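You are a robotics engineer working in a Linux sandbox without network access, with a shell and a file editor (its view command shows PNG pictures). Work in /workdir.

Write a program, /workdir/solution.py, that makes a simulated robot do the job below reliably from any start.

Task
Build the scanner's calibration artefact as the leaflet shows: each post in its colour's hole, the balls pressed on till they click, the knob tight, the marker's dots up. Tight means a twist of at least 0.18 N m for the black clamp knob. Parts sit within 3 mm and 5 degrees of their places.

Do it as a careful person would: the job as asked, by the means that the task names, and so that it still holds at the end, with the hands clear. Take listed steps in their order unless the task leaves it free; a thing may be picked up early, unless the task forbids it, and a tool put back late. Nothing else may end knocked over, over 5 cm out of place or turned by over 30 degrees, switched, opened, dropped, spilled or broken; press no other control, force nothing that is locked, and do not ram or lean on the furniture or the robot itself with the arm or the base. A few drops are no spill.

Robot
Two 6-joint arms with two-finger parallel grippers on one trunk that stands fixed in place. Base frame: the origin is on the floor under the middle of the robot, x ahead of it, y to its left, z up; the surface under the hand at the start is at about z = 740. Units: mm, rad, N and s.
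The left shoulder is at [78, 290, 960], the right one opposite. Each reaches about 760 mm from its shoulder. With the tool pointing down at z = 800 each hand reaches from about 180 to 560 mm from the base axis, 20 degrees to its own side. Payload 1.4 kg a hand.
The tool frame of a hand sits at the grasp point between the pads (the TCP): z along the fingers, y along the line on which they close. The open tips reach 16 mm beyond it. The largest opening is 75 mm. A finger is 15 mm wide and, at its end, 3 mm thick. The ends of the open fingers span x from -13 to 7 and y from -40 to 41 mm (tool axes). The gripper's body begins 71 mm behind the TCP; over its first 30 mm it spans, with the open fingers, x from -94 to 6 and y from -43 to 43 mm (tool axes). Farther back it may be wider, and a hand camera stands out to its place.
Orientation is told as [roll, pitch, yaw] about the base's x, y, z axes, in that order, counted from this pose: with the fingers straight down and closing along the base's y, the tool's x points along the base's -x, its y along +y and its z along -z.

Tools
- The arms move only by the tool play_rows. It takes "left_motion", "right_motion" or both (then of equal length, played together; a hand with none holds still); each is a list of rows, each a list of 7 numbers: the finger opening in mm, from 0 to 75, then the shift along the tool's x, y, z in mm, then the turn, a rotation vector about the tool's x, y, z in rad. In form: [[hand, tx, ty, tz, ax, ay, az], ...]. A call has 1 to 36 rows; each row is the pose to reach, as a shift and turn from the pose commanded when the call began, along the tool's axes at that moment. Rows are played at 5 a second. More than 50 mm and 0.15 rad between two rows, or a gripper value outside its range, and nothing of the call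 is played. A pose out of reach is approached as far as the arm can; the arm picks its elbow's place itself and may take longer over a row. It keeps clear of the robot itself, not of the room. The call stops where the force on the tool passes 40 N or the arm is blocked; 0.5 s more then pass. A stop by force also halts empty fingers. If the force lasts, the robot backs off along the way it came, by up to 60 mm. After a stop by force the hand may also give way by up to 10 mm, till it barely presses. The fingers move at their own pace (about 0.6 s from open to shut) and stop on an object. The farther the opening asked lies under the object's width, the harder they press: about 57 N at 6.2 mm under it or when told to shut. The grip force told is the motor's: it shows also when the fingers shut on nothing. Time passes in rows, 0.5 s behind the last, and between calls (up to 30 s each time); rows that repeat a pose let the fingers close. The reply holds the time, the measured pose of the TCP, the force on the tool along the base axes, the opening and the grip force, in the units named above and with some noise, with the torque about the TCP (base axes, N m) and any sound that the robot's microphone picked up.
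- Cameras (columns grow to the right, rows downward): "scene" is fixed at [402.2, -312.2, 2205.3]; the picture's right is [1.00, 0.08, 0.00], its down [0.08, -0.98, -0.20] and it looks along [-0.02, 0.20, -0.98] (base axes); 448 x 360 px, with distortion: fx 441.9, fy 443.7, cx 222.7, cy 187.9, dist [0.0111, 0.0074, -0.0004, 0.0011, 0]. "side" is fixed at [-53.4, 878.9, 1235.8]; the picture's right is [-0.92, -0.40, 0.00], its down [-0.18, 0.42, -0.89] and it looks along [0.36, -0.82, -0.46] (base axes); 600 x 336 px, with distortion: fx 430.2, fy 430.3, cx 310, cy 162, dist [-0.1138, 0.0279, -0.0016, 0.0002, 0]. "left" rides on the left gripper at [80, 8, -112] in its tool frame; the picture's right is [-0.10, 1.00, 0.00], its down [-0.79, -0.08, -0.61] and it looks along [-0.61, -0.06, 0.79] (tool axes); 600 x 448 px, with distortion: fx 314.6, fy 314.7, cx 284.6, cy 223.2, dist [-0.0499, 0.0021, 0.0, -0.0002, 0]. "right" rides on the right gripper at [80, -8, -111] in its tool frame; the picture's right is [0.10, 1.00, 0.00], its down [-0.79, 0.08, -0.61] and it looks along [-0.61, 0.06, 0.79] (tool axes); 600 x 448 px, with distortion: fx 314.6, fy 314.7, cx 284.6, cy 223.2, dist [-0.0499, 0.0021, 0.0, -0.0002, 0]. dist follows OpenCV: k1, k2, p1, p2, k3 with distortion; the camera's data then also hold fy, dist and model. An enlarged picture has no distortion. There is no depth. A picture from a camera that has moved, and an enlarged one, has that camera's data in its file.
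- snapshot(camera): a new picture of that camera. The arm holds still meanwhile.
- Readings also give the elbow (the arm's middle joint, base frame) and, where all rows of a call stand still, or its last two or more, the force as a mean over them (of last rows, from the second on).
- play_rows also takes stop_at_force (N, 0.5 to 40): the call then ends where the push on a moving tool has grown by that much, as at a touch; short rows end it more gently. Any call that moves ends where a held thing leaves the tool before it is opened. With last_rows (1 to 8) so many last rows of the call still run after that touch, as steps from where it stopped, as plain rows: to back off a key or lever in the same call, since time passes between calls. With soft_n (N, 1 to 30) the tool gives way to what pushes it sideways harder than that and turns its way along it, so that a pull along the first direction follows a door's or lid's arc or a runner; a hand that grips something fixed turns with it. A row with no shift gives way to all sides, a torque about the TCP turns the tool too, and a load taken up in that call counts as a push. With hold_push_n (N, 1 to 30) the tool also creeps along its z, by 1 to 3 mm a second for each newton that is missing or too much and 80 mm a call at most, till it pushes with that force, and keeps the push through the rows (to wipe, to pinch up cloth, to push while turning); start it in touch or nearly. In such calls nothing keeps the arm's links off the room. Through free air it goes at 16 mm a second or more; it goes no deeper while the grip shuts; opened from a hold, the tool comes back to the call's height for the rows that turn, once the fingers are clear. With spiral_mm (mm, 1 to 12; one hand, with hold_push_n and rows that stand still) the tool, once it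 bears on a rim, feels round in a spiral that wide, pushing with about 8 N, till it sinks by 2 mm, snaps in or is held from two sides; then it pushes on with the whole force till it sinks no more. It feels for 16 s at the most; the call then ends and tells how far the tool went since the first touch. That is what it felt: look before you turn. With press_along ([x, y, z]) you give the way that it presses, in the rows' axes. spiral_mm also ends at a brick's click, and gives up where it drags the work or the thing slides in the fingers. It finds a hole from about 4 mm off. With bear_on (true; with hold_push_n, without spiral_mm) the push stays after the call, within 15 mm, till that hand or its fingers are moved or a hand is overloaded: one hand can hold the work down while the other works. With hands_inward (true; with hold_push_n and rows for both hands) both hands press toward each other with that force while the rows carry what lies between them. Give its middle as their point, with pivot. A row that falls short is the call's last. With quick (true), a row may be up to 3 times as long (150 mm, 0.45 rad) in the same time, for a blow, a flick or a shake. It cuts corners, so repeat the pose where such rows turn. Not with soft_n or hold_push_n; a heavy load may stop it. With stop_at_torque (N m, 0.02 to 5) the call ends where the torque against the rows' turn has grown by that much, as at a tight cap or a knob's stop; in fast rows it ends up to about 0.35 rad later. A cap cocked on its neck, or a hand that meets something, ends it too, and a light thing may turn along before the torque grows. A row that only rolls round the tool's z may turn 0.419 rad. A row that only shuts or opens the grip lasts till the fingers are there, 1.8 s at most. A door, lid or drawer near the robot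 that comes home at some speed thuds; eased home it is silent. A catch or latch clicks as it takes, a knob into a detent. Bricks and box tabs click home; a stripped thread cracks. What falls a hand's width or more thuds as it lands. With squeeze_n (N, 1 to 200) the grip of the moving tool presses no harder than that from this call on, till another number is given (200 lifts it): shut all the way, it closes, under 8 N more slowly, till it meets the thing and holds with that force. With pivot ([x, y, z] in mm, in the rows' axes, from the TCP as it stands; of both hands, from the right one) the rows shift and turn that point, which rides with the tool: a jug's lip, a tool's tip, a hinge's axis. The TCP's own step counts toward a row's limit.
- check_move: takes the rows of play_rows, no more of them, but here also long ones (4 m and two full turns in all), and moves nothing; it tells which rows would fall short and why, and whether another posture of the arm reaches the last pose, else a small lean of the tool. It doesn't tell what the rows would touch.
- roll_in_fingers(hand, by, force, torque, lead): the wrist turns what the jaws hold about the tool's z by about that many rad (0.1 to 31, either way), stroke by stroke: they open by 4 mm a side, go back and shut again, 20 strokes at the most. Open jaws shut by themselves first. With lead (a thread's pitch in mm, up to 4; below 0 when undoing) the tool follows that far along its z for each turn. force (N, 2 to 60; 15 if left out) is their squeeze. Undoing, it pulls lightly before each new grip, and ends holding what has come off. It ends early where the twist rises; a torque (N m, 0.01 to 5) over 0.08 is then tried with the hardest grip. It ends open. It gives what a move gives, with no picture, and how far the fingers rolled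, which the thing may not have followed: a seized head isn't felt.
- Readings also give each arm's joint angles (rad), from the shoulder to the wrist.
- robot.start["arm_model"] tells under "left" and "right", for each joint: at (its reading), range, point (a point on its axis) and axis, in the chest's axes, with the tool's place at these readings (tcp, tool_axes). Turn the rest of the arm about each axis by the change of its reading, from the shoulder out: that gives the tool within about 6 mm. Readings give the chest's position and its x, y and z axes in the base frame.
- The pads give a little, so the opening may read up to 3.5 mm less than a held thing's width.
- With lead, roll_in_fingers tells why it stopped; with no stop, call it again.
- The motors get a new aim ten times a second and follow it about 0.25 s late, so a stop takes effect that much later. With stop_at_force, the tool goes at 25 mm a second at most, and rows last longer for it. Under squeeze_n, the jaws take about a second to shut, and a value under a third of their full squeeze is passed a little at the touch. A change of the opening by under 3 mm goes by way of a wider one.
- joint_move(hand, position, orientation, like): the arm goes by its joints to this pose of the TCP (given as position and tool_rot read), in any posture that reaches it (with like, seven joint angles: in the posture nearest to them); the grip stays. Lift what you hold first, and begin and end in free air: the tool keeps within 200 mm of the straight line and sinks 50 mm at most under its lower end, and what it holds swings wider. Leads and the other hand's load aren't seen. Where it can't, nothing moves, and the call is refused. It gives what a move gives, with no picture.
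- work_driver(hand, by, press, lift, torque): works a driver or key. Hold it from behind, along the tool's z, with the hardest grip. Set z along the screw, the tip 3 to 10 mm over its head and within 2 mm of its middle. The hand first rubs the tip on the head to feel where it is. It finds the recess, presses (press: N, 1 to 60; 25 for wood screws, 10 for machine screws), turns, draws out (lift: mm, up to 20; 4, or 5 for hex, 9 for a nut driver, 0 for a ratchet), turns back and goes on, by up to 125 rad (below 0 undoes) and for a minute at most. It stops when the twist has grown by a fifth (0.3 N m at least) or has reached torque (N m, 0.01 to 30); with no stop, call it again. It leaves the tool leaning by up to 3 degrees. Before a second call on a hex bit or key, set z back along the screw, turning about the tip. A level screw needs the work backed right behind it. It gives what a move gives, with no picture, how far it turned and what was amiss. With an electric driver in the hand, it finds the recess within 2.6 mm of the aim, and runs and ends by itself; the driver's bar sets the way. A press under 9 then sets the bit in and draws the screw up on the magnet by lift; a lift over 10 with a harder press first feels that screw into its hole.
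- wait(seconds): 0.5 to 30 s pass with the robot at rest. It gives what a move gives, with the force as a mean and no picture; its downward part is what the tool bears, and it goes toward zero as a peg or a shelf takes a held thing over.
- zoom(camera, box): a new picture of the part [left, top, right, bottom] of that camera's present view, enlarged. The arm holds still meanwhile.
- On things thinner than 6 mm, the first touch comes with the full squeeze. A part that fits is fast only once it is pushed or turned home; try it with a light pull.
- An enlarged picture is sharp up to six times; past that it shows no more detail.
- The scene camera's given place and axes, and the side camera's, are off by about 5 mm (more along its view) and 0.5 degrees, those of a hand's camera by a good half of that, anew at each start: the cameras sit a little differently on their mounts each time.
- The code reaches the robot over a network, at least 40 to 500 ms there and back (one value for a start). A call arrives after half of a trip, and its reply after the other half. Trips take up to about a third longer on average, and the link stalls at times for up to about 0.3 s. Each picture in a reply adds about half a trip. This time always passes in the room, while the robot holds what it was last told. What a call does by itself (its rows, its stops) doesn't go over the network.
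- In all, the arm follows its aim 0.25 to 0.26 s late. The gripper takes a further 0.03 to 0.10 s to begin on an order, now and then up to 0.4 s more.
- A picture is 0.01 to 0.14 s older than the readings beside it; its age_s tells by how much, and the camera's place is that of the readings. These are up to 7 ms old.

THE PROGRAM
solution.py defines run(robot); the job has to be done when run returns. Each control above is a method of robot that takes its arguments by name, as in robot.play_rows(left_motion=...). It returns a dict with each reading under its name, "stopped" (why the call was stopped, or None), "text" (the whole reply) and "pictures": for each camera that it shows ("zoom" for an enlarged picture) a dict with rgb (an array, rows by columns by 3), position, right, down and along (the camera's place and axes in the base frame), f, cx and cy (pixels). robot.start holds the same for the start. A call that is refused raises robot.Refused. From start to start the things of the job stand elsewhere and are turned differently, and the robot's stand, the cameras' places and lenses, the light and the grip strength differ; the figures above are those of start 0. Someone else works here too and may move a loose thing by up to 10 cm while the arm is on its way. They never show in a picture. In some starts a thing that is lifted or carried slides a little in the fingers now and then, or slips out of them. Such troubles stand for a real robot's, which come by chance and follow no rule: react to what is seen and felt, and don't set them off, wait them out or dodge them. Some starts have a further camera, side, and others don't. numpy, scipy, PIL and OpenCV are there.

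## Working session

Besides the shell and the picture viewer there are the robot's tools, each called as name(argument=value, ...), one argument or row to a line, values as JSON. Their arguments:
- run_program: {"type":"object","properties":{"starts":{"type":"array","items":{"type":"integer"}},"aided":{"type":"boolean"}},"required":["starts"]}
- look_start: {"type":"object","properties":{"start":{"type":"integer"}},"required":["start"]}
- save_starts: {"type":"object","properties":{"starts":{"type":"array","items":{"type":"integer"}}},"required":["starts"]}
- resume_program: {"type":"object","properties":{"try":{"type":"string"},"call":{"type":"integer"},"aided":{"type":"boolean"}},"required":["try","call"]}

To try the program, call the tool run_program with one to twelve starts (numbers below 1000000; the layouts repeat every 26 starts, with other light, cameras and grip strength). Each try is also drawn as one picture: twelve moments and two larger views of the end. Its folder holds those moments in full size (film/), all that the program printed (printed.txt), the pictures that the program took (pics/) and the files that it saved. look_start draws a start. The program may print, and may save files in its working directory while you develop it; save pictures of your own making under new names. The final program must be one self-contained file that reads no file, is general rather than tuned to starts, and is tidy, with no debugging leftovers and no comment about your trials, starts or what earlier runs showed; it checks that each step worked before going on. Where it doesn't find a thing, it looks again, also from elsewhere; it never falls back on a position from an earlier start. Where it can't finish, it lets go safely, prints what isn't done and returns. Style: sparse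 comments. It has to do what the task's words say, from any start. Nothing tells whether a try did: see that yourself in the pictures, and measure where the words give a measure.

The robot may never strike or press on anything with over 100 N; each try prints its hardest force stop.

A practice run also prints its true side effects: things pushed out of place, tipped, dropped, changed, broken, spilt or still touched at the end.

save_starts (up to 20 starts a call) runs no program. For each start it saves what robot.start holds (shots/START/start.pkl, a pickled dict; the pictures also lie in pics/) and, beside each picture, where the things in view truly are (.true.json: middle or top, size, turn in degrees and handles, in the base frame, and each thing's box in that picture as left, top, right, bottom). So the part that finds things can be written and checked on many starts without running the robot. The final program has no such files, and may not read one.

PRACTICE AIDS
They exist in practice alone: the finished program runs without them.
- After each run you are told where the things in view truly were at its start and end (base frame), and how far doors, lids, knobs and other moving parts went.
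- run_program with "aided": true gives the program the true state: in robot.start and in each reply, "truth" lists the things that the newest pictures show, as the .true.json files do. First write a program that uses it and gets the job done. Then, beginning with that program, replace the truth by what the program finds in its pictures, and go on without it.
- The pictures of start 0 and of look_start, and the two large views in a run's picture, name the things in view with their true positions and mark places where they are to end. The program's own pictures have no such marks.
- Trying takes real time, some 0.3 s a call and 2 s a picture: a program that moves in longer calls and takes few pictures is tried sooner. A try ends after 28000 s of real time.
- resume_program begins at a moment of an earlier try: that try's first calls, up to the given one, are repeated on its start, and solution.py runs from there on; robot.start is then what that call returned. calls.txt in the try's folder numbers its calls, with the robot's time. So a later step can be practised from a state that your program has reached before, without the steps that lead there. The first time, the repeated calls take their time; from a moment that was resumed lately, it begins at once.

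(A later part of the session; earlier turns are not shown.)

```bash
cd /workdir && sed -n 1,350p src/k_job.py
```

```text
class Step:
    """A part's place on the base, the height over it at which the part first engages, and the pushes that seat it."""

    def __init__(self, kind, place, entry, forces, mate=None):
        self.kind, self.T, self.entry, self.forces = kind, pose(place), entry, forces
        self.mate = np.array([*(mate or place[:2]), place[2]])

    def goal(self, B, T):
        """The pose in its place on a base at B that is nearest to a part's pose T."""
        S = B @ self.T
        if is_round(self.kind):
            return pose(S[:3, 3], swing(T[:3, 2], S[:3, 2]) @ T[:3, :3])
        return max(S @ symmetries(self.kind), key=lambda C: C[:3, 0] @ T[:3, 0])

    def engaged(self, goal, T):
        d = gap(goal, T)
        return norm(d[:2]) < 6 and d[2] < self.entry - 3.5 and norm(d[3:]) < 0.25

    def holds(self, goal, T, camera):
        """Whether a part seen at T sits at its goal; a camera judges distance less well than direction."""
        middle = SHAPES[self.kind].middle
        d, sight = apply(T, middle) - apply(goal, middle), unit(apply(T, middle) - camera[:3, 3])
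        across, along, tilt = TOLERANCES[family(self.kind)]
        return norm(np.cross(d, sight)) < across and abs(d @ sight) < along and norm(gap(goal, T)[3:]) < tilt


STEPS = ([Step(colour + " block", (62, 40, i * THICK), STUD_TOP - i * THICK, [5], STUD) for i, colour in enumerate(BLOCKS)] +
         [Step("knob", (*STUD, 3 * THICK), STUD_TOP - 3 * THICK, [4]), Step("marker", (*FRAME, 0), 7, [6])] +
         [Step(colour + " post", (*at, -SPIGOT), SPIGOT, [6, 14]) for colour, at in HOLES] +
         [Step("ball", (*at, POSTS[colour] - SPIGOT - TIP), TIP, [6, 10, 14, 17]) for colour, at in HOLES])
TOLERANCES = {"block": (2.2, 4.5, 0.06), "marker": (2.6, 4.5, 0.07), "knob": (2.6, 8, 9), "post": (2.4, 8, 0.13), "ball": (5, 9, 9)}
ENOUGH = {"block": 0.44, "marker": 0.35, "knob": 0.25, "post": 0.35, "ball": 0.35}
TIGHT = 0.35
MISSES = [np.zeros(3)] * 3 + [rz(2.4 * k) @ [0.8 + 0.15 * k, 0, 0] for k in range(7)]


def longest(flags):
    """The indices of the longest run of true flags."""
    labels, count = ndimage.label(np.asarray(flags, bool))
    return max((np.flatnonzero(labels == k + 1) for k in range(count)), key=len, default=np.zeros(0, int))


def outward(arm, point):
    return np.arctan2(point[1] - 300 * SIDE[arm.hand], point[0] - 60)


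def squared(kind, H):
    """A part's pose in the tool's axes once the pads have centred it and set it straight."""
    middle, R = SHAPES[kind].middle, H[:3, :3]
    if not is_round(kind):
        side = R[:, np.abs(R[1]).argmax()]
        R = swing(side, side * [0, 1, 0]) @ R
    elif kind != "ball":
        R = swing(R[:, 2], R[:, 2] * [1, 0, 1]) @ R
    return pose(apply(H, middle) * [1, 0, 1] - R @ middle, R)


class Job:
    def __init__(self, robot):
        self.robot = robot
        self.arms = [Arm(robot, hand) for hand in HANDS]
        self.eyes = {arm: Eye(robot, arm) for arm in self.arms}
        self.base, self.fixed, self.loose, self.built, self.ghosts = None, [], [], [], []
        self.held, self.holder, self.H, self.source, self.placed = None, None, None, None, None
        self.plain, self.depth = 0.0, collections.defaultdict(float)

    def assembly(self, steps=None):
        """The base with what is built on it, or with the parts of these steps."""
        thing = Thing("base", self.base.T)
        thing.shape = Shape(thing.shape.solids + [solid.moved(step.T[:3, 3]) for step in steps or self.built
                                                  for solid in SHAPES[step.kind].solids])
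        return thing

    def things(self, but=None, steps=None):
        return self.fixed + [self.assembly(steps)] + [t for t in self.loose if t is not but and t is not self.held]

    # Survey and calibration

    def overview(self):
        """A sharp picture of the table from the scene camera."""
        whole = View(self.robot.snapshot(camera="scene")["pictures"]["scene"])
        table = np.array(list(itertools.product(np.arange(150, 750, 15), np.arange(-660, 650, 15), [750])))
        uv = whole.pixel(apply(inv(whole.T), table))
        uv = uv[whole.inside(uv)]
        size = whole.size * whole.f[0] / (whole.T[2, 3] - TABLE_Z)
        counts = np.ceil((np.ptp(uv, axis=0) - 4) / (size - 4)).astype(int)
        tiles = []
        for corner in itertools.product(*map(np.linspace, uv.min(0), uv.max(0) - size, counts)):
            if ((uv >= np.add(corner, 2)) & (uv <= corner + size - 2)).all(1).any():
                corners = [int(v) for v in (*corner, *(corner + size + 1))]
                tiles.append(View(self.robot.zoom(camera="scene", box=corners)["pictures"]["zoom"]))
        return Picture(stitch(whole, tiles), colour_cast(whole.rgb))

    def survey(self):
        picture = self.overview()
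        self.fixed, self.loose = [], [t for t in (self.held, self.placed) if t]
        for kind in ("leaflet", "beige tray", "blue tray"):
            self.fixed.append(find(picture, kind, 1, self.fixed)[0][1])
        self.base = find(picture, "base", 1, self.fixed)[0][1]
        wanted = collections.Counter(step.kind for step in STEPS if step not in self.built)
        for kind, count in (wanted - collections.Counter(t.kind for t in self.loose)).items():
            self.loose += [thing for score, thing in self.likeliest(picture, kind, count) if score > 0.27]

    def search(self, kind):
        """Look for a part with every camera that can see the table, and take the likeliest find."""
        self.park()
        found = self.likeliest(self.overview(), kind, 1)
        for arm, yaw, (far, lean) in itertools.product(self.arms, (0.5, -0.45), ((240, 0.0), (390, 0.35))):
            yaw *= SIDE[arm.hand]
            self.travel(arm, pose([60, 300 * SIDE[arm.hand], 1010] + rz(yaw) @ [far, 0, 0], tool_axes(yaw, lean)), land=False)
            hand = Thing(kind, arm.T)
            hand.shape = hand_shape(round(arm.width))
            found += self.likeliest(self.eyes[arm].picture(), kind, 1, [hand])
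            if max(f[0] for f in found) > 0.45:
                break
        self.loose.append(max(found, key=lambda f: f[0])[1])

    def likeliest(self, picture, kind, count, hiding=()):
        """Parts of a kind in a picture, with their scores; those that a hand has looked for in vain score less."""
        rests = RESTS[family(kind)][:1 if kind == "ball" else None]
        found = []
        for score, thing in find(picture, kind, count, [*self.things(), *hiding], rests):
            misses = sum(t.kind == kind and norm(t.middle - thing.middle) < 14 for t in self.ghosts)
            found.append((score * 0.6 ** misses, thing))
        found.sort(key=lambda f: -f[0])
        note("found", kind, [(round(s, 2), t.middle.round().tolist(), round(t.T[2, 2])) for s, t in found[:count + 1]])  # dev
        return found[:count]

    def calibrate(self, arm):
        eye, middle = self.eyes[arm], self.base.T[:3, 3]
        for yaw, lean in ((0, 0.15), (0.9, 0.35), (-0.9, 0.35)):
            self.travel(arm, pose(middle, tool_axes(outward(arm, middle) + yaw, lean)) @ pose([45, 0, -150]), land=False)
            picture, base = eye.picture(), self.assembly()
            fit = wide_fit(picture, base.shape, inv(picture.T) @ base.T, eye.hiding(), 45,
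                           np.radians([-8, -4, 0, 4, 8]), (0.94, 1, 1.06))
            note("calibrate", arm.hand, fit.support)  # dev
            if fit.support > 0.5:
                eye.learn(fit.T, base.T, [0.7] * 3 + [0.003] * 3)
        note("offsets", np.degrees(arm.offset), arm.shift)  # dev
        return len(eye.sightings) > 1

    # Moving

    def travel(self, arm, T, land=True):
        """Go to a pose, rising over whatever is in the way. The other arm parks first."""
        self.park(but=arm)
        if arm.parked:
            self.move(arm, arm.at(np.r_[min(arm.solve(T)[0], 0), PARK[1:]]), False)
        self.move(arm, T, land)

    def park(self, but=None):
        for arm in self.arms:
            if arm is not but and not arm.parked:
                self.move(arm, arm.at(np.r_[min(arm.q[0], 0), PARK[1:]]), False)
                self.move(arm, arm.at(PARK), False)

    def move(self, arm, T, land):
        relief, goal, width = Relief(self.things()), arm.solve(T), round(max(arm.grip, arm.width))
        points, room = hand_points(width)
        if self.held and self.holder is arm:
            load = apply(self.H, self.held.shape.skin)
            points, room = np.vstack([points, load]), np.r_[room, np.zeros(len(load))]
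        count = 2 + int(np.abs((goal - arm.q) * [550, 450, 300, 250, 250, 250]).max() / 36)
        poses = arm.at(np.linspace(arm.q, goal, count))
        rise = (22 + room - relief.clearance(apply(poses, points), 3)).max(1).clip(0)
        over = shifted(poses, ndimage.maximum_filter1d(rise, 5)[:, None] * UP)
        path = arm.line(poses[0], over[0], 25)
        for S in over:
            away = arm.solve(shifted(S, np.arange(0, 121, 10)[:, None] * (rz(outward(arm, S[:3, 3])) @ [1, 0, 0.7])))
            path.append(away[np.argmax(body_room(arm.hand, away, width) > 6)])
        stopped = arm.play(path + path[-1:] * 2)
        if land and not stopped and norm(arm.T[:3, 3] - T[:3, 3]) > 9:
            stopped = arm.glide(T, 14)
        if stopped:
            raise Trouble(stopped)

    # Looking

    def near(self, part):
        return [t for t in self.things(part) if norm(t.middle - part.middle) < t.shape.reach + 160]

    def views(self, arm, part, R):
        """Take the hand to poses from which it sees a part: first with its axes about R, then from other sides."""
        relief, count, lean = Relief(self.things()), 0, lean_of(R)
        leans = np.clip(lean, -0.2, 0.45) + np.array([0, 0.15, 0.3, -0.2, 0.45, 0.6])
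        for yaw in (0, 0.9, -0.9, 0.5, -0.5, 1.5, -1.5, 0.25, -0.25):
            poses = pose(part.middle + 15 * UP, rz(yaw) @ R @ ry(lean - leans)) @ pose([15, 0, -50])
            able = np.isfinite(stance_cost(arm, relief, poses, round(arm.grip), care=0.5))
            if count < 3 and (able.any() or not yaw):
                self.travel(arm, poses[able.argmax() if able.any() else np.abs(leans - lean).argmin()], land=False)
                count += 1
                yield count

    def sight(self, arm, part, search, tilt=0.02):
        """A fit of a part to a new picture."""
        eye = self.eyes[arm]
        picture = eye.picture(part.middle, 2 * (part.shape.reach + search) + 12)
        others, middle = eye.hiding(self.near(part)), pose(part.middle)

        def attempt(T):
            for reach in (search, 0):
                sigma = doubt(T, search / 2, min(search / 4, 5), tilt, 0.1)
                fit = Fit([picture], part.shape, inv(eye.T) @ T, sigma, others, reach)
                T = eye.T @ fit.T
            return fit

        fit = attempt(part.T)
        if tilt > 0.05 and fit.support < ENOUGH[family(part.kind)] + 0.15:
            starts = [middle @ pose(R=turn(v)) @ inv(middle) @ part.T for v in 0.14 * np.vstack([np.eye(3), -np.eye(3)])]
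            fit = max([fit] + [attempt(T) for T in starts], key=lambda f: f.support)
        T = eye.T @ fit.T  # dev
        note("sight", part.kind, fit.support, T[:3, 3] - part.T[:3, 3], np.degrees(turn_of(T @ inv(part.T))))  # dev
        return fit

    def spot(self, arm, part, R):
        """Measure a loose part from above it. Tells whether it lies as was thought."""
        eye, before, middle = self.eyes[arm], part.T, pose(part.shape.middle)
        steady = part.kind == "ball" or is_round(part.kind) and before[2, 2] > 0.99
        for _ in self.views(arm, part, R):
            fit = self.sight(arm, part, 22, 0.012 if steady else 0.1)
            if fit.support > ENOUGH[family(part.kind)]:
                break
        else:
            self.ghosts.append(Thing(part.kind, before))
            raise Lost(f"the {part.kind} is not where it was")
        if norm((eye.T @ fit.T @ middle - before @ middle)[:3, 3]) < 16:
            eye.learn(fit.T @ middle, before @ middle, [3, 3, 2, 9, 9, 9])
        part.T = eye.T @ fit.T
        if part.kind == "ball" and not part.inspected:
            self.find_collar(arm, part)
        part.inspected = True
        d = gap(before @ middle, part.T @ middle)
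        return norm(d[:3]) < 8 and norm(d[3:5 if is_round(part.kind) else 6]) < 0.08

    def find_collar(self, arm, part):
        """Look at a ball from several sides. It stands on its collar unless that shows elsewhere."""
        votes = np.zeros(len(WAYS))
        for _ in self.views(arm, part, tool_axes(outward(arm, part.middle), 0.35)):
            fit = self.sight(arm, part, 8, 0.012)
            ways = WAYS @ self.eyes[arm].T[:3, :3]
            if fit.support > ENOUGH["ball"]:
                votes += edge_votes(fit, ways) + colour_votes(fit, ways)
            note("collar", votes.max(), WAYS[votes.argmax()], [t for t in tru("ball") if norm(t[0] - part.middle) < 30])  # dev
        part.T = pointed(part.T, WAYS[votes.argmax()] if votes.max() > 22 else -UP)

    def check_hold(self):
        if self.held and abs(self.holder.width - part_width(self.held.kind)) > 5:
            kind, self.held = self.held.kind, None
            raise Lost(f"the {kind} has slipped out")

    def sight_held(self, slack, picture=None, seated=False, spin=0.0):
        """Measure the held part's pose in the fingers; slack is how far it may have slid, spin how far turned."""
        self.check_hold()
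        arm, part, eye = self.holder, self.held, self.eyes[self.holder]
        picture = picture or eye.picture(apply(arm.T @ self.H, part.shape.middle), 2 * part.shape.reach + 30)
        R, others = np.kron(np.eye(2), self.H[:3, :3]), eye.hiding([self.assembly()] * seated)
        # The fit misjudges the part's distance by depth, which is learnt from touches.
        error = -self.depth[family(part.kind)] * unit(apply(self.H, part.shape.middle) - arm.mount[:3, 3])

        def attempt(H, slack):
            sigma = np.r_[slack, 0.5, slack, np.maximum([slack / 200, slack / 40, slack / 200], spin)]
            return Fit([picture], part.shape, inv(arm.mount) @ H, R.T @ np.diag(sigma ** 2) @ R, others, slack)

        fit, needed = attempt(shifted(self.H, error), slack), ENOUGH[family(part.kind)]
        if not seated and fit.support < max(0.8 * self.plain, needed):
            wide = max((attempt(arm.mount @ attempt(pose(R=ry(a)) @ self.H, 10).T, 3) for a in np.radians(np.arange(-30, 31, 10))),
                       key=lambda f: f.support)
            fit = wide if wide.support > max(1.2 * fit.support, 0.9 * needed) else fit
        H = shifted(arm.mount @ fit.T, -error)
        note("held", fit.support, gap(self.H, H) * [1, 1, 1, 57, 57, 57])  # dev
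        self.H, part.T = H, arm.T @ H
        self.plain = self.plain if seated else fit.support

    def sight_base(self, arm, at, others, pictures=()):
        """The base's pose as this hand sees it, measured around a point of it. The arm's calibration may change."""
        eye, base = self.eyes[arm], self.assembly()
        pictures, others = [eye.picture(), *pictures], eye.hiding(others)
        base.shape.middle = at
        fit = Fit(pictures, base.shape, inv(eye.T) @ base.T, [3] * 3 + [0.012] * 3, others, 8)
        if fit.support < 0.45:
            wide = wide_fit(pictures[0], base.shape, inv(eye.T) @ base.T, others, 45, np.radians([-8, -4, 0, 4, 8]), [1])
            wide = Fit(pictures, base.shape, wide.T, [3] * 3 + [0.012] * 3, others)
            fit = wide if wide.support > fit.support + 0.03 else fit
        B = eye.T @ fit.T
        note("base", fit.support, gap(base.T, B) * [1, 1, 1, 57, 57, 57])  # dev
        if fit.support < 0.36:
            raise Lost("the base is not where it was")
        if norm(apply(B, at) - apply(base.T, at)) > 12 or abs(wrap(heading(B) - heading(base.T))) > 0.06:
            self.base.T = pose([*B[:2, 3], base.T[2, 3]], rz(heading(B)))
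        else:
            eye.learn(fit.T, base.T, [1.0] * 3 + [0.004] * 3)
        return eye.T @ fit.T

    def sight_placed(self, arm, step, part, tilt):
        """A part that stands free at its place: whether it is seen, its pose, and its goal."""
        fit = self.sight(arm, part, 5, tilt)
        B = self.sight_base(arm, step.mate, [part])
        T = self.eyes[arm].T @ fit.T
        note("PLACED", fit.support, gap(step.goal(B, T), T) * [1, 1, 1, 57, 57, 57])  # dev
        return fit.support > 0.7 * ENOUGH[family(part.kind)], T, step.goal(B, T)

    # Choosing

    def plan(self, step, parts, enough, **options):
        """The cheapest first move for any of these parts, with less to spare only where nothing else goes."""
        for care, rests in itertools.product((1.0, 0.5, 0.0, -0.6), (False, True)):
            moves = []
            for part in parts:
                relief = Relief(self.things(part))
                spots = free_spots(part.kind, self.things(), relief) if rests else []
                moves.append(plan(self.arms, relief, part, self.base.T @ step.T, spots, enough, care, **options))
            move = min(moves, key=lambda m: m.cost)
            if move.cost < (np.inf if rests else enough):
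                break
        note("plan", step.kind, care, move.cost, move.arm and move.arm.hand, move.target is None, move.arm and (move.part.middle.round(), round(57 * lean_of(move.part.T @ move.grip))))  # dev
        return move if move.arm else None

    def make_way(self, step):
        """A move that takes a later part out from where this step's part would shut it in, if there is one."""
        for part in self.loose:
            last = max((s for s in STEPS if s.kind == part.kind), key=STEPS.index)
            if last is not step and not part.set_aside and norm(part.middle - self.base.T[:3, 3]) < 300:
                now, then = (Rest(self.arms, Relief(self.things(part, steps)), part.kind, part.T, 1.0).cost.min()
                             for steps in (self.built, self.built + [step]))
                if then > now + 5:
                    later = Relief(self.things(part, STEPS[:STEPS.index(last)]))
                    move = self.plan(last, [part], 10, direct=False, later=later)
                    if move:
                        return move
        return None

    def choose(self, step, enough):
        """The next move; where there is none, the parts get a closer look, and a lying ball is just carried clear."""
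        if not any(part.kind == step.kind for part in self.loose):
            self.search(step.kind)
        parts = [part for part in self.loose if part.kind == step.kind]
        move = self.make_way(step) or self.plan(step, parts, enough)
        for part in parts:
            if not move and not part.inspected:
                arm = self.arms[int(part.middle[1] < 0)]
                self.spot(arm, part, tool_axes(outward(arm, part.middle), 0.3))
                move = self.plan(step, [part], enough)
            if not move and part.kind == "ball":
                part.T = pointed(part.T, -UP)
                move = self.plan(step, [part], enough, direct=False)
        if not move:
            raise Lost(f"no grip takes the {step.kind} to its place")
        return move
```

```bash
cd /workdir && sed -n 351,700p src/k_job.py; cat src/x_dev.py src/z_run.py
```

```text
    def stance(self, poses, lean=0.25, care=0.3):
        """The best of these poses for the part as it is held, or None."""
        kind = self.held.kind
        poses = (np.reshape(poses, (-1, 1, 4, 4)) @ symmetries(kind)).reshape(-1, 4, 4)
        cost = stance_cost(self.holder, Relief(self.things()), poses @ inv(self.H), opening(kind, care), lean, care)
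        return poses[cost.argmin()] if np.isfinite(cost).any() else None

    # Handling

    def fetch(self, step, enough):
        """Shut a hand on the part that is to move next."""
        for _ in range(6):
            move = self.choose(step, enough)
            move.arm.grip = move.width
            if self.spot(move.arm, move.part, (move.part.T @ move.grip)[:3, :3]):
                break
        arm, part, T = move.arm, move.part, move.part.T @ move.grip
        part.inspected, part.set_aside = False, move.target is not None
        tips = apply(T, hand_shape(move.width).skin)[:, 2].min()
        hover = shifted(T, (apply(part.T, part.shape.skin)[:, 2].max() - tips + 20) * UP)
        self.travel(arm, hover)
        arm.settle(arm.solve(hover))
        stopped = arm.glide(shifted(T, 1.0 * UP))
        fit = self.sight(arm, part, 6)
        if stopped or fit.support < 0.55 * ENOUGH[family(part.kind)]:
            arm.barred.append(T)
            raise Lost(f"the {part.kind} is not between the fingers")
        part.T = self.eyes[arm].T @ fit.T
        T = part.T @ move.grip
        off = arm.close_in(T, not is_round(part.kind))
        if off < 8:
            arm.squeeze(0.0)
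        note("shut", arm.width, gap(T, arm.T) * [1, 1, 1, 57, 57, 57])  # dev
        if abs(arm.width - part_width(part.kind)) > 4.5:
            arm.barred.append(T)
            raise Trouble(f"the fingers missed the {part.kind}")
        self.held, self.holder, self.source, self.plain = part, arm, part.T, 0.0
        self.H = squared(part.kind, inv(arm.T) @ part.T)
        return move

    def lift(self):
        lying = self.held.kind == "ball" and self.held.T[2, 2] < 0.9
        self.holder.glide(shifted(self.holder.T, 35 * UP))
        self.sight_held(3, spin=0.1 * lying)

    def let_go(self, arm, kind):
        arm.relax()
        arm.squeeze(opening(kind, 0.6))
        self.held = None
        arm.glide(shifted(arm.T, 45 * UP))

    def rest_for(self, target):
        """Where to rest the held part: at target or nearly, else anywhere free, else where it came from."""
        part, choices = self.held, []
        if target is not None:
            middle, closing = pose(apply(target, part.shape.middle)), (target @ inv(self.H))[:3, 1]
            choices = [[middle @ pose(R=rz(yaw) @ turn(tilt * closing)) @ inv(middle) @ target for yaw in yaws for tilt in tilts]
                       for yaws, tilts in (([0], [0]), ([-0.25, -0.12, 0.12, 0.25], [0]), ([-0.12, 0, 0.12], [-0.06, 0.06]))]
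        relief = Relief(self.things())
        spots = free_spots(part.kind, self.things(), relief)
        choices += [rest_poses(part.kind, R, spots, relief) for R in RESTS[family(part.kind)][:2]]
        stances = (self.stance(poses, care=care) for poses in choices if poses for care in (0.3, -0.6))
        return next((T for T in stances if T is not None), self.source)

    def put_down(self, target=None):
        arm, part, T = self.holder, self.held, self.rest_for(target)
        self.travel(arm, shifted(T, 30 * UP) @ inv(self.H))
        self.sight_held(4)
        arm.settle(arm.solve(shifted(T, 30 * UP) @ inv(self.H)))
        for depth in (3, 8):
            arm.glide(shifted(T, -depth * UP) @ inv(self.H), 4)
            if self.height(T) > -1.5:
                break
        note("put down", T[:3, 3], T[2, 2], target is not None and gap(target, T)[:3], self.height(T))  # dev
        part.T = shifted(T, ((arm.T @ self.H)[:3, 3] - T[:3, 3]) * [1, 1, 0])
        self.let_go(arm, part.kind)

    # Fitting

    def height(self, goal, point=(0, 0, 0)):
        return apply(self.holder.T @ self.H, point)[2] - apply(goal, point)[2]

    def measure(self, step, slack, seated=False):
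        """The held part's goal, from a look at both it and the base, and its point that meets the base first."""
        arm, part = self.holder, self.held
        part.T = arm.T @ self.H
        picture = self.eyes[arm].picture(part.middle - (0.3 * part.shape.reach + 4) * UP, 2 * part.shape.reach + 50)
        self.sight_held(slack, picture, seated)
        B = self.sight_base(arm, step.mate + step.entry * UP, [part], [picture])
        part.T = arm.T @ self.H
        goal = step.goal(B, part.T)
        return goal, apply(inv(goal) @ B, step.mate)

    def aim(self, step, miss):
        """Hover with the held part just over its place, and line it up by sight, so that q1 alone takes it in."""
        arm = self.holder
        for look in range(6):
            goal, tip = self.measure(step, 4 if look == 0 else 1)
            point, gate = apply(self.H, tip), shifted(goal, miss + (step.entry - 1) * UP)
            T = gate @ inv(self.H)
            dq, over = arm.solve(T) - arm.q - arm.slack, self.height(gate, tip)
            note("aim", apply(gate, tip) - apply(arm.T, point), np.degrees(dq))  # dev
            if self.snapped(step):
                break
            if norm(gap(arm.T, T)[:3]) > 55 or norm(gap(arm.T, T)[3:]) > 0.2:
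                raise Trouble(f"the {step.kind} is far from its place")
            before = arm.q
            if look < 3 and (np.abs(dq) > SETTLED * [1.5, 1, 1.4, 2.5, 2.5, 3]).any():
                if over < 17:
                    arm.dip(point, over - 23)
                arm.settle(arm.solve(T))
            if not 6.5 < self.height(gate, tip) < 15:
                arm.dip(point, self.height(gate, tip) - 10.5)
            arm.nudge(point, apply(gate, tip), None if is_round(step.kind) else T, within=0.45 + 0.1 * look)
            if arm.q is before:
                break
        return goal, tip

    def snapped(self, step):
        return step.kind == "ball" and self.holder.clicked

    def touch(self, step):
        """The held part stands on the rim of its place: what a look makes of that height is the error in its distance."""
        goal, tip = self.measure(step, 2)
        level = self.height(goal, tip) - step.entry
        slope = unit(self.eyes[self.holder].T[:3, 3] - self.held.middle)[2]
        note("touch", level, slope, self.depth[family(step.kind)], apply(self.held.T, tip) - apply(goal, tip))  # dev
        if abs(level) < 5:
            depth = self.depth[family(step.kind)] + 0.9 * level * slope / (slope ** 2 + 0.08)
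            self.depth[family(step.kind)] = np.clip(depth, -6, 6)
        self.holder.dip(apply(self.H, tip), level - 10)

    def sink(self, step, goal):
        """Lower an engaged part; where it sticks, the wrist wiggles under a light push."""
        arm, stuck = self.holder, 0
        while self.height(goal) > 2.5 and stuck < 4 and not self.snapped(step):
            before = self.height(goal)
            way = min(before + 2, 16)
            arm.glide(shifted(arm.T, -way * UP), 4)
            if before - self.height(goal) < 0.4 * way - 1:
                stuck += 1
                arm.push(apply(arm.T, self.H[:3, 3]), 5, roll=0.8 if is_round(step.kind) else 1.0 + 0.4 * stuck)
                arm.relax()
            note("sink", self.height(goal), stuck)  # dev
            stuck += 0.3

    def press(self, step, goal):
        """Take an engaged part home. Tells whether it got there."""
        arm = self.holder
        self.sink(step, goal)
        for force in step.forces if self.height(goal) < 7 else ():
            if force == step.forces[0] or not self.snapped(step):
                arm.push(apply(arm.T, self.H[:3, 3]), force, shake=float(force < 14))
                note("pressed", force, self.height(goal))  # dev
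        arm.relax()
        if step.kind == "ball":
            return arm.clicked
        goal, _ = self.measure(step, 3, seated=True)
        note("IN PLACE?", gap(goal, self.held.T) * [1, 1, 1, 57, 57, 57], step.holds(goal, self.held.T, self.eyes[arm].T))  # dev
        return step.holds(goal, self.held.T, self.eyes[arm].T)

    def seat(self, step, goal=None):
        """Put the held part in its place, unless it has engaged at goal already; it is still held afterwards."""
        arm, arm.clicked = self.holder, False
        for miss in MISSES:
            if goal is None:
                goal, tip = self.aim(step, miss)
                if not self.snapped(step):
                    arm.dip(apply(self.H, tip), self.height(goal, tip) - step.entry + 10)
                note("pecked", apply(arm.T @ self.H, tip) - apply(goal, tip) - step.entry * UP)  # dev
                if self.height(goal, tip) > step.entry - min(4.5, 0.55 * step.entry) and not self.snapped(step):
                    self.touch(step)
                    goal = None
                    continue
                arm.relax()
            if step.kind == "knob" or self.press(step, goal):
                return
            arm.glide(shifted(arm.T, (step.entry + 12 - self.height(goal)) * UP))
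            goal = None
        arm.barred.append(arm.T)
        raise Trouble(f"the {step.kind} does not go in")

    def confirm(self, arm, step, part):
        """See that a part which was let go sits in its place."""
        for look in range(3):
            if look:
                arm.glide(shifted(arm.T @ pose(R=rz(0.2 * (-1) ** look)), 10 * UP))
            seen, T, goal = self.sight_placed(arm, step, part, 0.04)
            if seen and step.holds(goal, T, self.eyes[arm].T) and (step.kind != "ball" or arm.clicked):
                return
        self.placed = None
        if not seen:
            raise Lost(f"the {part.kind} has left its place")
        part.T, part.inspected = T, True
        raise Trouble(f"the {part.kind} is not home")

    # The knob

    def turning_stance(self, part):
        """The arm, the grip and the first and last yaw of a long stroke about the stud."""
        relief, yaws = Relief(self.things(part)), np.radians(np.arange(360, -360, -6))
        foot, options = apply(self.base.T, [*STUD, 3 * THICK]), []
        for arm, lean, care in itertools.product(self.arms, np.radians(np.arange(0, 49, 6)), (3.0, 1.4, 0.6)):
            G = pose(18.5 * UP, tool_axes(0, lean)) @ pose([1, 0, -7])
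            run = longest(np.isfinite(stance_cost(arm, relief, pose(foot, rz(yaws)) @ G, 50, 0, care)))
            if len(run) > 4:
                options.append((min(len(run), 34) - 14 * lean + 14 * np.log(care), arm, G, yaws[run[0]], yaws[run[-1]]))
        if not options:
            raise Trouble("no hand can turn the knob")
        return max(options, key=lambda o: o[0])[1:]

    def tighten(self, step, part):
        """Screw the knob down, stroke by stroke, till two strokes in a row end on its torque."""
        arm, G, first, last = self.turning_stance(part)
        note("turning", arm.hand, np.degrees([first, last, np.arccos(-G[2, 2])]))  # dev
        arm.grip, stops, turned = 50, 0, 0.0
        self.travel(arm, pose(part.T[:3, 3] + 40 * UP, rz(first)) @ G)

        def sweep(start, end, sink, **options):
            t = np.linspace(0, 1, 2 + int(abs(end - start) / 0.11))[1:]
            path = arm.lead(arm.solve(pose(foot - sink * t[:, None] * UP, rz(start + t * (end - start))) @ G))
            return arm.play(path + path[-1:], **options)

        while turned < 10 * 2 * np.pi:
            seen, T, goal = self.sight_placed(arm, step, part, 0.01)
            if not seen or norm((T - goal)[:2, 3]) > 7:
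                if turned:
                    raise Trouble("the hand has lost sight of the knob")
                self.placed = None
                raise Lost("the knob has left the stud")
            rise = np.clip(T[2, 3] - goal[2, 3], 0, 6)
            foot = goal[:3, 3] + rise * UP
            part.T, grasp = pose(foot), pose(foot, rz(first)) @ G
            if norm(grasp[:3, 3] - arm.T[:3, 3]) > 3.5 and arm.close_in(grasp, False) > 8:
                raise Trouble("the fingers do not get round the knob")
            arm.squeeze(0.0)
            if abs(arm.width - part_width("knob")) > 4:
                raise Trouble("the fingers missed the knob")
            stopped = sweep(first, last, 3.0, stop_at_torque=TIGHT)
            now = (first + last) / 2 + wrap(heading(arm.T @ inv(G)) - (first + last) / 2)
            note("stroke", np.degrees(first - now), np.degrees(turned), arm.reply[arm.hand + "_torque"], stopped)  # dev
            turned += max(first - now, 0.3)
            stops = stops + 1 if "torque" in (stopped or "") and rise < 3 else 0
            if stops > 1 and first - now < 0.6:
                self.let_go(arm, "knob")
                part.T = goal
                return arm
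            arm.relax()
            arm.squeeze(50)
            sweep(now, first, 0.0)
        raise Trouble("the knob does not get tight")

    # The job

    def place(self, step, enough):
        """Take a part to its place and let it go, or else to a rest on its way there."""
        goal = None
        if not self.held:
            move = self.fetch(step, enough)
            goal = step.goal(self.base.T, move.part.T)
            if move.target is not None or not step.engaged(goal, move.part.T):
                goal = None
                self.lift()
            if move.target is not None:
                return self.put_down(move.target)
        arm, part = self.holder, self.held
        if goal is None:
            stances = (self.stance(self.base.T @ step.T, LEANS.get(step.kind, 0.25), care) for care in (1.0, 0.3, -0.6))
            T = next((T for T in stances if T is not None), None) if part.kind == step.kind else None
            if T is None:
                return self.put_down()
            self.travel(arm, shifted(T, (step.entry + 24) * UP) @ inv(self.H))
        try:
            self.seat(step, goal)
        except Trouble:
            if self.held and not self.snapped(step):
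                raise
        part.T = arm.T @ self.H if self.held else step.goal(self.base.T, part.T)
        self.placed = part
        self.let_go(arm, part.kind)

    def build(self, step, enough):
        if not self.placed:
            self.place(step, enough)
        part = self.placed
        if part:
            self.confirm(self.tighten(step, part) if step.kind == "knob" else self.holder, step, part)
            self.loose, self.placed = [t for t in self.loose if t is not part], None
            self.built.append(step)

    def withdraw(self):
        """Lift the hands off whatever they are at."""
        for arm in self.arms:
            if not arm.parked:
                arm.relax()
                if not (self.held and self.holder is arm):
                    arm.squeeze(min(75, max(arm.grip, arm.width + 14)))
                if arm.T[2, 3] < 930:
                    arm.glide(shifted(arm.T, 45 * UP))

    def recover(self, trouble, again):
        self.withdraw()
        self.check_hold()
        if isinstance(trouble, Lost):
            self.park()
            self.survey()
        elif self.held and again:
            self.put_down()

    def prepare(self):
        for arm in self.arms:
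            arm.play([PARK] * 3)
        for _ in range(3):
            self.park()
            self.survey()
            if all([self.calibrate(arm) for arm in self.arms]):
                return
        raise Trouble("the hands' cameras do not find the base")

    def finish(self, step):
        trouble, count = None, 0
        for arm in self.arms:
            arm.barred = []
        for attempt in range(20):
            try:
                if trouble:
                    self.recover(trouble, count % 2 == 0)
                trouble = None
                self.build(step, 10 + 4 * (attempt - count))
            except (Trouble, self.robot.Refused) as error:
                trouble, count = error, count + 1
                note("TROUBLE", repr(error), tru(step.kind))  # dev
                save(self, f"trouble{DEV['robot'].n}", trouble=repr(error))  # dev
            if step in self.built:
                return
        raise Trouble(f"gave up on the {step.kind}: {trouble}")

    def close(self):
        """Put down what is held and take the hands away."""
        for action in (self.withdraw, self.check_hold, lambda: self.held and self.put_down(), self.park):
            try:
                action()
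            except (Trouble, self.robot.Refused) as error:
                print("While clearing away:", error)

import pickle, time, sys
np.set_printoptions(precision=2, suppress=True, linewidth=220)
LOG = []
DEV = {}
def note(*a):
    r = DEV.get('robot')
    print(f"[{r.n if r else 0}]", *[f"{v:.2f}" if isinstance(v, float) else v for v in a], file=DEV.setdefault('out', None) or DEV.__setitem__('out', open('notes.txt', 'w')) or DEV['out'], flush=True)
def keep(tag, **k):
    LOG.append(dict(tag=tag, **k))
class Pk(pickle.Pickler):
    def persistent_id(self, o):
        if isinstance(o, Counted): return ('robot', 0)
        if isinstance(o, type) and globals().get(o.__name__) is o: return ('class', o.__name__)
        if isinstance(o, Step): return ('step', STEPS.index(o))
        if isinstance(o, Shape):
            for k, s in SHAPES.items():
                if s is o: return ('shape', k)
class Up(pickle.Unpickler):
    def persistent_load(self, p):
        return {'robot': lambda k: DEV.get('robot'), 'class': lambda k: globals()[k], 'shape': lambda k: SHAPES[k], 'step': lambda k: STEPS[k]}[p[0]](p[1])
def dump():
    pickle.dump(LOG, open('log.pkl', 'wb'))
def save(job, name, **more):
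    job.more = more; job.call = DEV['robot'].n
    with open(name + '.pkl', 'wb') as f: Pk(f).dump(job)
    note('SAVED', name)
def load_job(f):
    job = Up(open('/workdir/runs/' + f + '.pkl', 'rb')).load()
    if 'robot' in DEV: DEV['robot'].n = job.call
    for arm, eye in job.eyes.items():
        if not hasattr(eye, 'told'):
            st = pickle.load(open('/workdir/shots/%s/start.pkl' % f.split('/')[0].split('start')[1], 'rb'))
            eye.told = inv(eye.lens.T) @ read_pose(st, arm.hand)
    return job
def extra(r):
    return ' | '.join(l for l in r['text'].split('\n') if not l.startswith(('stops so far', 'left_', 'right_', 'chest', 'time_s', 'left joints', 'right joints')))
class Counted:
    def __init__(self, robot):
        self._r = robot; self.n = 0; self.start = robot.start; self.Refused = robot.Refused; DEV['robot'] = self; self.truth = robot.start.get('truth')
    def __getattr__(self, k):
        f = getattr(self._r, k)
        def g(**kw):
            self.n += 1
            r = f(**kw)
            if r.get('truth'): self.truth = r['truth']
            for p in r.get('pictures', {}).values(): p['call'] = self.n
            if k not in ('snapshot', 'zoom', 'check_move') and extra(r).strip(): note('   reply', k, extra(r)[:260])
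            return r
        return g
_pi = Picture.__init__
def _pinit(self, data, cast):
    _pi(self, data, cast); self.call = data.get('call')
Picture.__init__ = _pinit
_fi = Fit.__init__
def _finit(self, pictures, shape, guess, sigma, others=(), search=0.0):
    _fi(self, pictures, shape, guess, sigma, others, search)
    if getattr(pictures[0], 'call', None):
        name = lambda s: next((k for k, v in SHAPES.items() if v is s), None) or ('hand' if len(s.solids) == 7 else 'asm')
        keep(sys._getframe(1).f_code.co_name, calls=[p.call for p in pictures], cast=pictures[0].cast, kind=name(shape), n=len(shape.solids), guess=guess, sigma=sigma, X=self.T,
             support=self.support, others=[(name(s), T, len(s.solids), float(s.skin[:, 1][s.skin[:, 2] > 10].max() * 2 - 4.4) if name(s) == 'hand' else 0) for s, T in others], cam=pictures[0].T, middle=shape.middle)
Fit.__init__ = _finit
NAMES = {'artefact base': 'base', 'long post': 'blue post', 'medium post': 'yellow post', 'short post': 'red post', 'large step block': 'grey block',
         'medium step block': 'orange block', 'small step block': 'green block', 'dot marker block': 'marker', 'reference ball': 'ball', 'black clamp knob': 'knob'}
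def tru(name):
    t = [(x['centre'], x.get('yaw'), x.get('tilt')) for x in DEV['robot'].truth or [] if NAMES.get(x['name']) == name]
    return t


def run(robot):
    robot = Counted(robot)  # dev
    job = Job(robot)
    try:
        job.prepare()
        save(job, "cal")  # dev
        for step in STEPS:
            if not dev_step(job, step): continue  # dev
            job.finish(step)
    except (Trouble, robot.Refused) as error:
        print("Stopped:", error)
    except Cap:  # dev
        return print("CAPPED after", len(job.built))  # dev
    finally:  # dev
        dump()  # dev
    job.close()
    left = [step.kind for step in STEPS if step not in job.built]
    print("Not done: " + ", ".join(left) if left else "The artefact is built.")
```

```bash
cd /workdir && cat L.py dv.py ed.py nt.sh t44.py pk.py; ls; ls sv | head -30
```

```text
for _f in('src/a_geom.py','src/c_cam.py','src/d_shape.py','src/e_kit.py','src/f_fit.py','src/g_arm.py','src/h_world.py','src/i_find.py','src/j_plan.py','src/k_job.py','dv.py'): exec(compile(open('/workdir/'+_f).read(),_f,'exec'))
import json,glob,pickle,sys,os
from PIL import Image
def load(f):
    d=json.load(open(f[:-4]+'.json')); d['rgb']=np.array(Image.open(f).convert('RGB')); return View(d)
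def show(im,out='v/a.png',s=1):
    if s!=1: im=cv2.resize(im,None,fx=s,fy=s,interpolation=cv2.INTER_CUBIC)
    Image.fromarray(im).save(out)
def tile(ims,cols,out='v/a.png',s=1):
    h=max(i.shape[0] for i in ims);w=max(i.shape[1] for i in ims)
    W=np.zeros((h*((len(ims)+cols-1)//cols),w*min(cols,len(ims)),3),np.uint8)
    for j,i in enumerate(ims): W[(j//cols)*h:(j//cols)*h+i.shape[0],(j%cols)*w:(j%cols)*w+i.shape[1]]=i if i.ndim==3 else i[...,None]
    show(W,out,s)
np.set_printoptions(precision=2,suppress=True,linewidth=200)
def pic(f,cast=None):
    d=json.load(open(f[:-4]+'.json')); d['rgb']=np.array(Image.open(f).convert('RGB'))
    return Picture(d,colour_cast(d['rgb']) if cast is None else cast)
def draw(p,items,s=2,crop=None):
    im=cv2.resize(p.rgb,None,fx=s,fy=s,interpolation=cv2.INTER_CUBIC); allp=[]
    for shape,T,others,col in items:
        t=Trace(p,shape,T,others); allp.append(t.uv)
        for u in t.uv: cv2.circle(im,tuple(np.round(((u+.5)*s-.5)*16).astype(int)),14,col,-1,cv2.LINE_AA,4)
    if crop:
        c=np.vstack(allp).mean(0)*s; x,y=np.clip(c-crop/2,0,np.maximum(np.array(im.shape[1::-1])-crop,0)).astype(int); im=im[y:y+crop,x:x+crop]
    return im
def rpy(T): return np.degrees(Rotation.from_matrix(T[:3,:3]).as_euler('xyz'))
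from scipy.spatial import cKDTree
def refine(make,par,data,sigma,rounds=3,loose=2.0):
    """data: list of [picture,T,others,guess]; refines the shape parameters in par (dict)."""
    names=list(par)
    for it in range(rounds):
        sh=make(**par); shk=[make(**{**par,k:par[k]+0.01}) for k in names]
        A=np.eye(len(names))/loose**2;b=np.zeros(len(names));sup=[]
        for d in data:
            p,T,oth=d[:3]
            f=Fit([p],sh,T if len(d)<4 else d[3],sigma,oth,search=0 if len(d)<4 else 4); d[1]=f.T; sup.append(f.support)
            t=Trace(p,sh,f.T,oth)
            if len(t.P)<10: continue
            off,st=t.peaks(max(3,1.5*t.scale)); w=st*np.exp(-.5*(off/max(1.5,0.8*t.scale))**2); i=w.argmax(1); e=np.arange(len(i)); r=off[e,i]; w=w[e,i]**2
            Jp=np.array([((p.pixel(apply(f.moved(x),t.P))-t.uv)*t.normal).sum(1)/x.sum() for x in np.diag([.01]*3+[1e-4]*3)]).T
            Js=[]
            for s in shk:
                k=Trace(p,s,f.T,oth); dist,j=cKDTree(k.P).query(t.P); Js.append(np.where(dist<0.05,((k.uv[j]-t.uv)*t.normal).sum(1)/0.01,0))
            J=np.c_[np.array(Js).T,Jp]; Hh=J.T@(J*w[:,None]); g=J.T@(w*r); n=len(names); Hh[n:,n:]+=f.prior
            if len(d)>3: g[n:]-=f.prior@gap(f.guess@f.middle,f.T@f.middle)
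            K=Hh[:n,n:]@np.linalg.inv(Hh[n:,n:]); A+=Hh[:n,:n]-K@Hh[n:,:n]; b+=g[:n]-K@g[n:]
        dx=np.linalg.solve(A,b); par={k:float(par[k]+x) for k,x in zip(names,dx)}
        print(round(np.mean(sup),3),{k:round(v,2) for k,v in par.items()})
    print('sd',np.sqrt(np.diag(np.linalg.inv(A))))
    return par
COL=[(220,0,0),(0,140,0),(0,0,255),(200,120,0),(160,0,160),(0,160,160),(90,90,90)]
def plot(series,w=420,h=260,title='',dots=True):
    im=np.full((h,w,3),255,np.uint8); S=[np.c_[np.arange(len(s)),s] if np.ndim(s)==1 else np.asarray(s) for s in series]
    a=np.vstack(S); lo,hi=a.min(0),a.max(0); hi=np.maximum(hi,lo+1e-6)
    f=lambda p:np.c_[40+(p[:,0]-lo[0])/(hi[0]-lo[0])*(w-50),h-20-(p[:,1]-lo[1])/(hi[1]-lo[1])*(h-40)].round().astype(np.int32)
    for y in np.linspace(lo[1],hi[1],5):
        v=f(np.array([[lo[0],y]]))[0,1]; cv2.line(im,(40,v),(w,v),(220,220,220)); cv2.putText(im,'%.3g'%y,(0,v+4),0,.35,(0,0,0))
    for x in np.linspace(lo[0],hi[0],5):
        u=f(np.array([[x,lo[1]]]))[0,0]; cv2.line(im,(u,20),(u,h-20),(220,220,220)); cv2.putText(im,'%.3g'%x,(u-14,h-5),0,.35,(0,0,0))
    for s,c in zip(S,COL*5):
        P=f(s); cv2.polylines(im,[P],False,c,1,cv2.LINE_AA)
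        if dots:
            for p in P: cv2.circle(im,tuple(p),1,c,-1)
    cv2.putText(im,title,(45,13),0,.45,(0,0,0)); return im
def lp(l):
    return Picture(l['pic'],l['pic']['cast'])
def logs(run,*tags): return [l for l in pickle.load(open(f'runs/{run}/log.pkl','rb')) if not tags or l['tag'] in tags]
def hid(l): return [(hand_shape(round(l['width'])),inv(l['mount']))]
def sv(n):
    d=pickle.load(open(f'sv/{n}.pkl','rb')); p=Picture(d,d['cast']); p.truth=d['truth']; return p
SV=[0,1,2,3,4,5,7,8,9,10,12,13,14,15,18,19]
def u8(a): return np.clip(a,0,255).astype(np.uint8)
def ortho(v,x0,x1,y0,y1,z,s=1):
    ys,xs=np.mgrid[x1:x0:-1/s,y1:y0:-1/s]; P=np.dstack([ys,xs,np.full(xs.shape,z)]); uv=v.pixel(apply(inv(v.T),P))
    return u8(sample(v.rgb,uv)*v.inside(uv)[...,None])
def overlay(p,things,s=1):
    im=u8(cv2.resize(p.rgb,None,fx=s,fy=s,interpolation=cv2.INTER_CUBIC))
    for t in things:
        tr=Trace(p,t.shape,inv(p.T)@t.T,(),2.5)
        for u in tr.uv: cv2.circle(im,tuple(np.round(((u+.5)*s-.5)*16).astype(int)),8,(255,0,255),-1,cv2.LINE_AA,4)
    return im
def found(n): return [Thing(k,T) for k,T in pickle.load(open(f'sv/found{n}.pkl','rb'))]
def fpic(run,l,i=0):
    p=pic(picfile(run,l['calls'][i]),l['cast']); p.T=l['cam']; return p
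@functools.lru_cache(None)
def picmap(run):
    calls=[int(x.split()[0]) for x in open(f'runs/{run}/calls.txt') if x.split()[-1] in('snapshot','zoom')]
    fs=sorted([f for f in glob.glob(f'runs/{run}/pics/*.png') if '/000_' not in f],key=lambda f:int(f.split('/')[-1].split('_')[0]))
    return dict(zip(calls[::-1],fs[::-1]))
def picfile(run,call): return picmap(run)[call]
def fshape(name,n,w=0):
    if name=='hand': return hand_shape(round(w))
    if name!='asm': return SHAPES[name]
    S=list(SHAPES['base'].solids)
    for st in DEVSTEPS:
        if len(S)>=n: break
        S+=[s.moved(st.T[:3,3]) for s in SHAPES[st.kind].solids]
    return Shape(S)
def fothers(l): return [(fshape(k,n,w),T) for k,T,n,w in l['others']]
def fshow(run,l,i=0,s=1,X=None):
    p=fpic(run,l,i); im=draw(p,[(fshape(l['kind'],l['n']),l['X'] if X is None else X,fothers(l),(255,0,255))],s); cv2.putText(im,f"{l['calls'][i]} {l['support']:.2f}",(4,18),0,.6,(255,0,0),2); return im
DEVSTEPS=STEPS
LG=functools.lru_cache(None)(logs)
def fits(run,call,kind=None): return [l for l in LG(run) if l.get('calls',[0])[0]==call and (kind is None or l['kind']==kind)]
def vshow(items,cols=4,s=0.62):
    """items: (run,call[,index or None])"""
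    ims=[]
    for run,call,*k in items:
        run=run if '_' in run else '024_start'+run; F=fits(run,call); k=k[0] if k else 'best'
        if F and k is not None: ims.append(fshow(run,max(F,key=lambda l:l['support']) if k=='best' else F[k]))
        else:
            im=load(picfile(run,call)).rgb.copy(); cv2.putText(im,str(call),(4,18),0,.6,(255,0,0),2); ims.append(im)
    tile([u8(255*(i/255.)**0.7) for i in ims],cols,s=s)
def job_of(f):
    g=globals()
    if 'Up' not in g:
        src=open('/workdir/src/x_dev.py').read(); exec(src[:src.index('_pi = ')],g)
    return load_job(f)
note=lambda *a:None
def sub(f,a,b):
    s=open('/workdir/src/'+f).read(); assert s.count(a)==1,(f,a,s.count(a)); open('/workdir/src/'+f,'w').write(s.replace(a,b))
def cut(f,a,b,new):
    """replace from the start of a up to (not including) b"""
    s=open('/workdir/src/'+f).read(); assert s.count(a)==1,(f,a,s.count(a)); i=s.index(a); j=s.index(b,i+1) if b else len(s); open('/workdir/src/'+f,'w').write(s[:i]+new+s[j:])
#!/bin/sh
# nt.sh RUN FROM TO [grep -v pattern]
awk -F'[][]' -v a=$2 -v b=$3 '$2>=a && $2<=b' runs/$1/notes.txt | grep -v "${4:-SAVED}" | sed 's/  */ /g; s/\[ /[/g; s/ \]/]/g' | cut -c1-${W:-130}
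exec(open('L.py').read())
import time
NAMES = {'artefact base': 'base', 'long post': 'blue post', 'medium post': 'yellow post', 'short post': 'red post', 'large step block': 'grey block',
         'medium step block': 'orange block', 'small step block': 'green block', 'dot marker block': 'marker', 'reference ball': 'ball', 'black clamp knob': 'knob'}
class R: start=pickle.load(open('shots/0/start.pkl','rb'))
def layout(n,rng):
    F=found(n); job=Job.__new__(Job); job.fixed,job.base,job.loose,job.built,job.held=F[:3],F[3],F[4:],[],None
    tr=json.load(open(f'shots/{n}/pics/000_scene.true.json'))['things']
    for t in tr:
        if t['name']=='reference ball' and t['tilt']>30:
            b=min([p for p in job.loose if p.kind=='ball'],key=lambda p:norm(p.middle-t['centre'])); a=rng.uniform(0,6.28); k=np.radians(t['tilt'])
            b.T=pointed(shifted(b.T,(t['centre'][2]+1.5-b.middle[2])*UP),rz(a)@[np.sin(k),0,-np.cos(k)])
    job.arms=[Arm(R,h) for h in HANDS]
    for a in job.arms:
        a.offset=rng.normal(0,1,6)*[.008,.008,.008,.055,.02,.045]; q=ik(a.hand,pose([380,170*SIDE[a.hand],800],DOWN))[0]
        a.shift=fk(a.hand,q)[:3,3]-fk(a.hand,q+a.offset)[:3,3]+rng.normal(0,1,3)*[7,5,1]
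    return job
def dry(n,seed):
    rng=np.random.default_rng(seed*100+n); job=layout(n,rng); out=[]; t0=time.time()
    for step in STEPS:
        s=''
        for k in range(3):
            m=job.in_the_way(step)
            if not m: break
            s+=f"[{m.part.kind} {m.arm.hand[0]}{m.cost:.0f}/{np.degrees(lean_of(m.part.T@m.grip)):.0f}]"; m.part.T=m.target
        for k in range(5):
            m=job.plan(step,[p for p in job.loose if p.kind==step.kind],10+5*k)
            if not m.arm: s+='FAIL'; m=None; break
            S=m.part.T@m.grip; s+=f"{m.arm.hand[0]}{m.cost:.0f}/{np.degrees(lean_of(S)):.0f}"+(f"w{m.width}" if m.width!=opening(step.kind) else '')
            if m.target is None: break
            s+=f"~{np.degrees(lean_of(m.target@m.grip)):.0f}{'u' if m.target[2,2]>.9 else 'L'}>"; m.part.T=m.target
        part=m.part if m else [p for p in job.loose if p.kind==step.kind][0]
        if not m or k or m.cost>9 or 'w' in s or '[' in s: out.append(f"{len(job.built)}:{step.kind[:3]} {s}")
        job.loose.remove(part); job.built.append(step)
    print(n,f'{time.time()-t0:.0f}s',' '.join(out),flush=True)
if __name__=='__main__':
    for n in [int(a) for a in sys.argv[2:]] or SV: dry(n,int(sys.argv[1]))
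import re,sys,glob
for run in sys.argv[1:]:
    out=[];kind=''
    for l in open(f'/workdir/runs/{run}/notes.txt'):
        w=l.split()
        if w[1]=='plan': k=(' '.join(w[2:-3]),w[-2][0]); 
        if w[1]=='shut': out.append('\n  %s %s/%s:'%(w[0],*k))
        if w[1]=='pecked':
            v=[float(x) for x in re.findall(r'-?[\d.]+',l.split('pecked')[1])]
            out.append('IN%.1f'%((v[0]**2+v[1]**2)**.5) if v[2]<-3.5 else '(%.1f,%.1f,%.1f)'%tuple(v))
    print(run,*[o[:200] for o in out])
L.py
__pycache__
body_rows.pkl
build.sh
cal2.pkl
caldata.pkl
dv.py
ed.py
k0.py
k1.py
lib.txt
m0.py
m1.py
m10.py
m11.py
m12.py
m2.py
m3.py
m4.py
m5.py
m6.py
m7.py
m8.py
m9.py
mont.py
nt.sh
o1.txt
o2.txt
old
pics
pk.py
runs
shots
solution.py
src
start0
sv
t1.py
t10.py
t11.py
t12.py
t13.py
t14.py
t15.py
t16.py
t17.py
t18.py
t19.py
t2.py
t20.py
t21.py
t22.py
t23.py
t24.py
t25.py
t26.py
t27.py
t28.py
t29.py
t3.py
t30.py
t31.py
t32.py
t33.py
t4.py
t40.py
t41.py
t42.py
t43.py
t44.py
t45.py
t5.py
t6.py
t7.py
t8.py
t9.py
tab.py
v
0.pkl
1.pkl
10.pkl
12.pkl
13.pkl
14.pkl
15.pkl
18.pkl
19.pkl
2.pkl
3.pkl
4.pkl
5.pkl
7.pkl
8.pkl
9.pkl
found0.pkl
found1.pkl
found10.pkl
found12.pkl
found13.pkl
found14.pkl
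found15.pkl
found18.pkl
found19.pkl
found2.pkl
found3.pkl
found4.pkl
found5.pkl
found7.pkl
```

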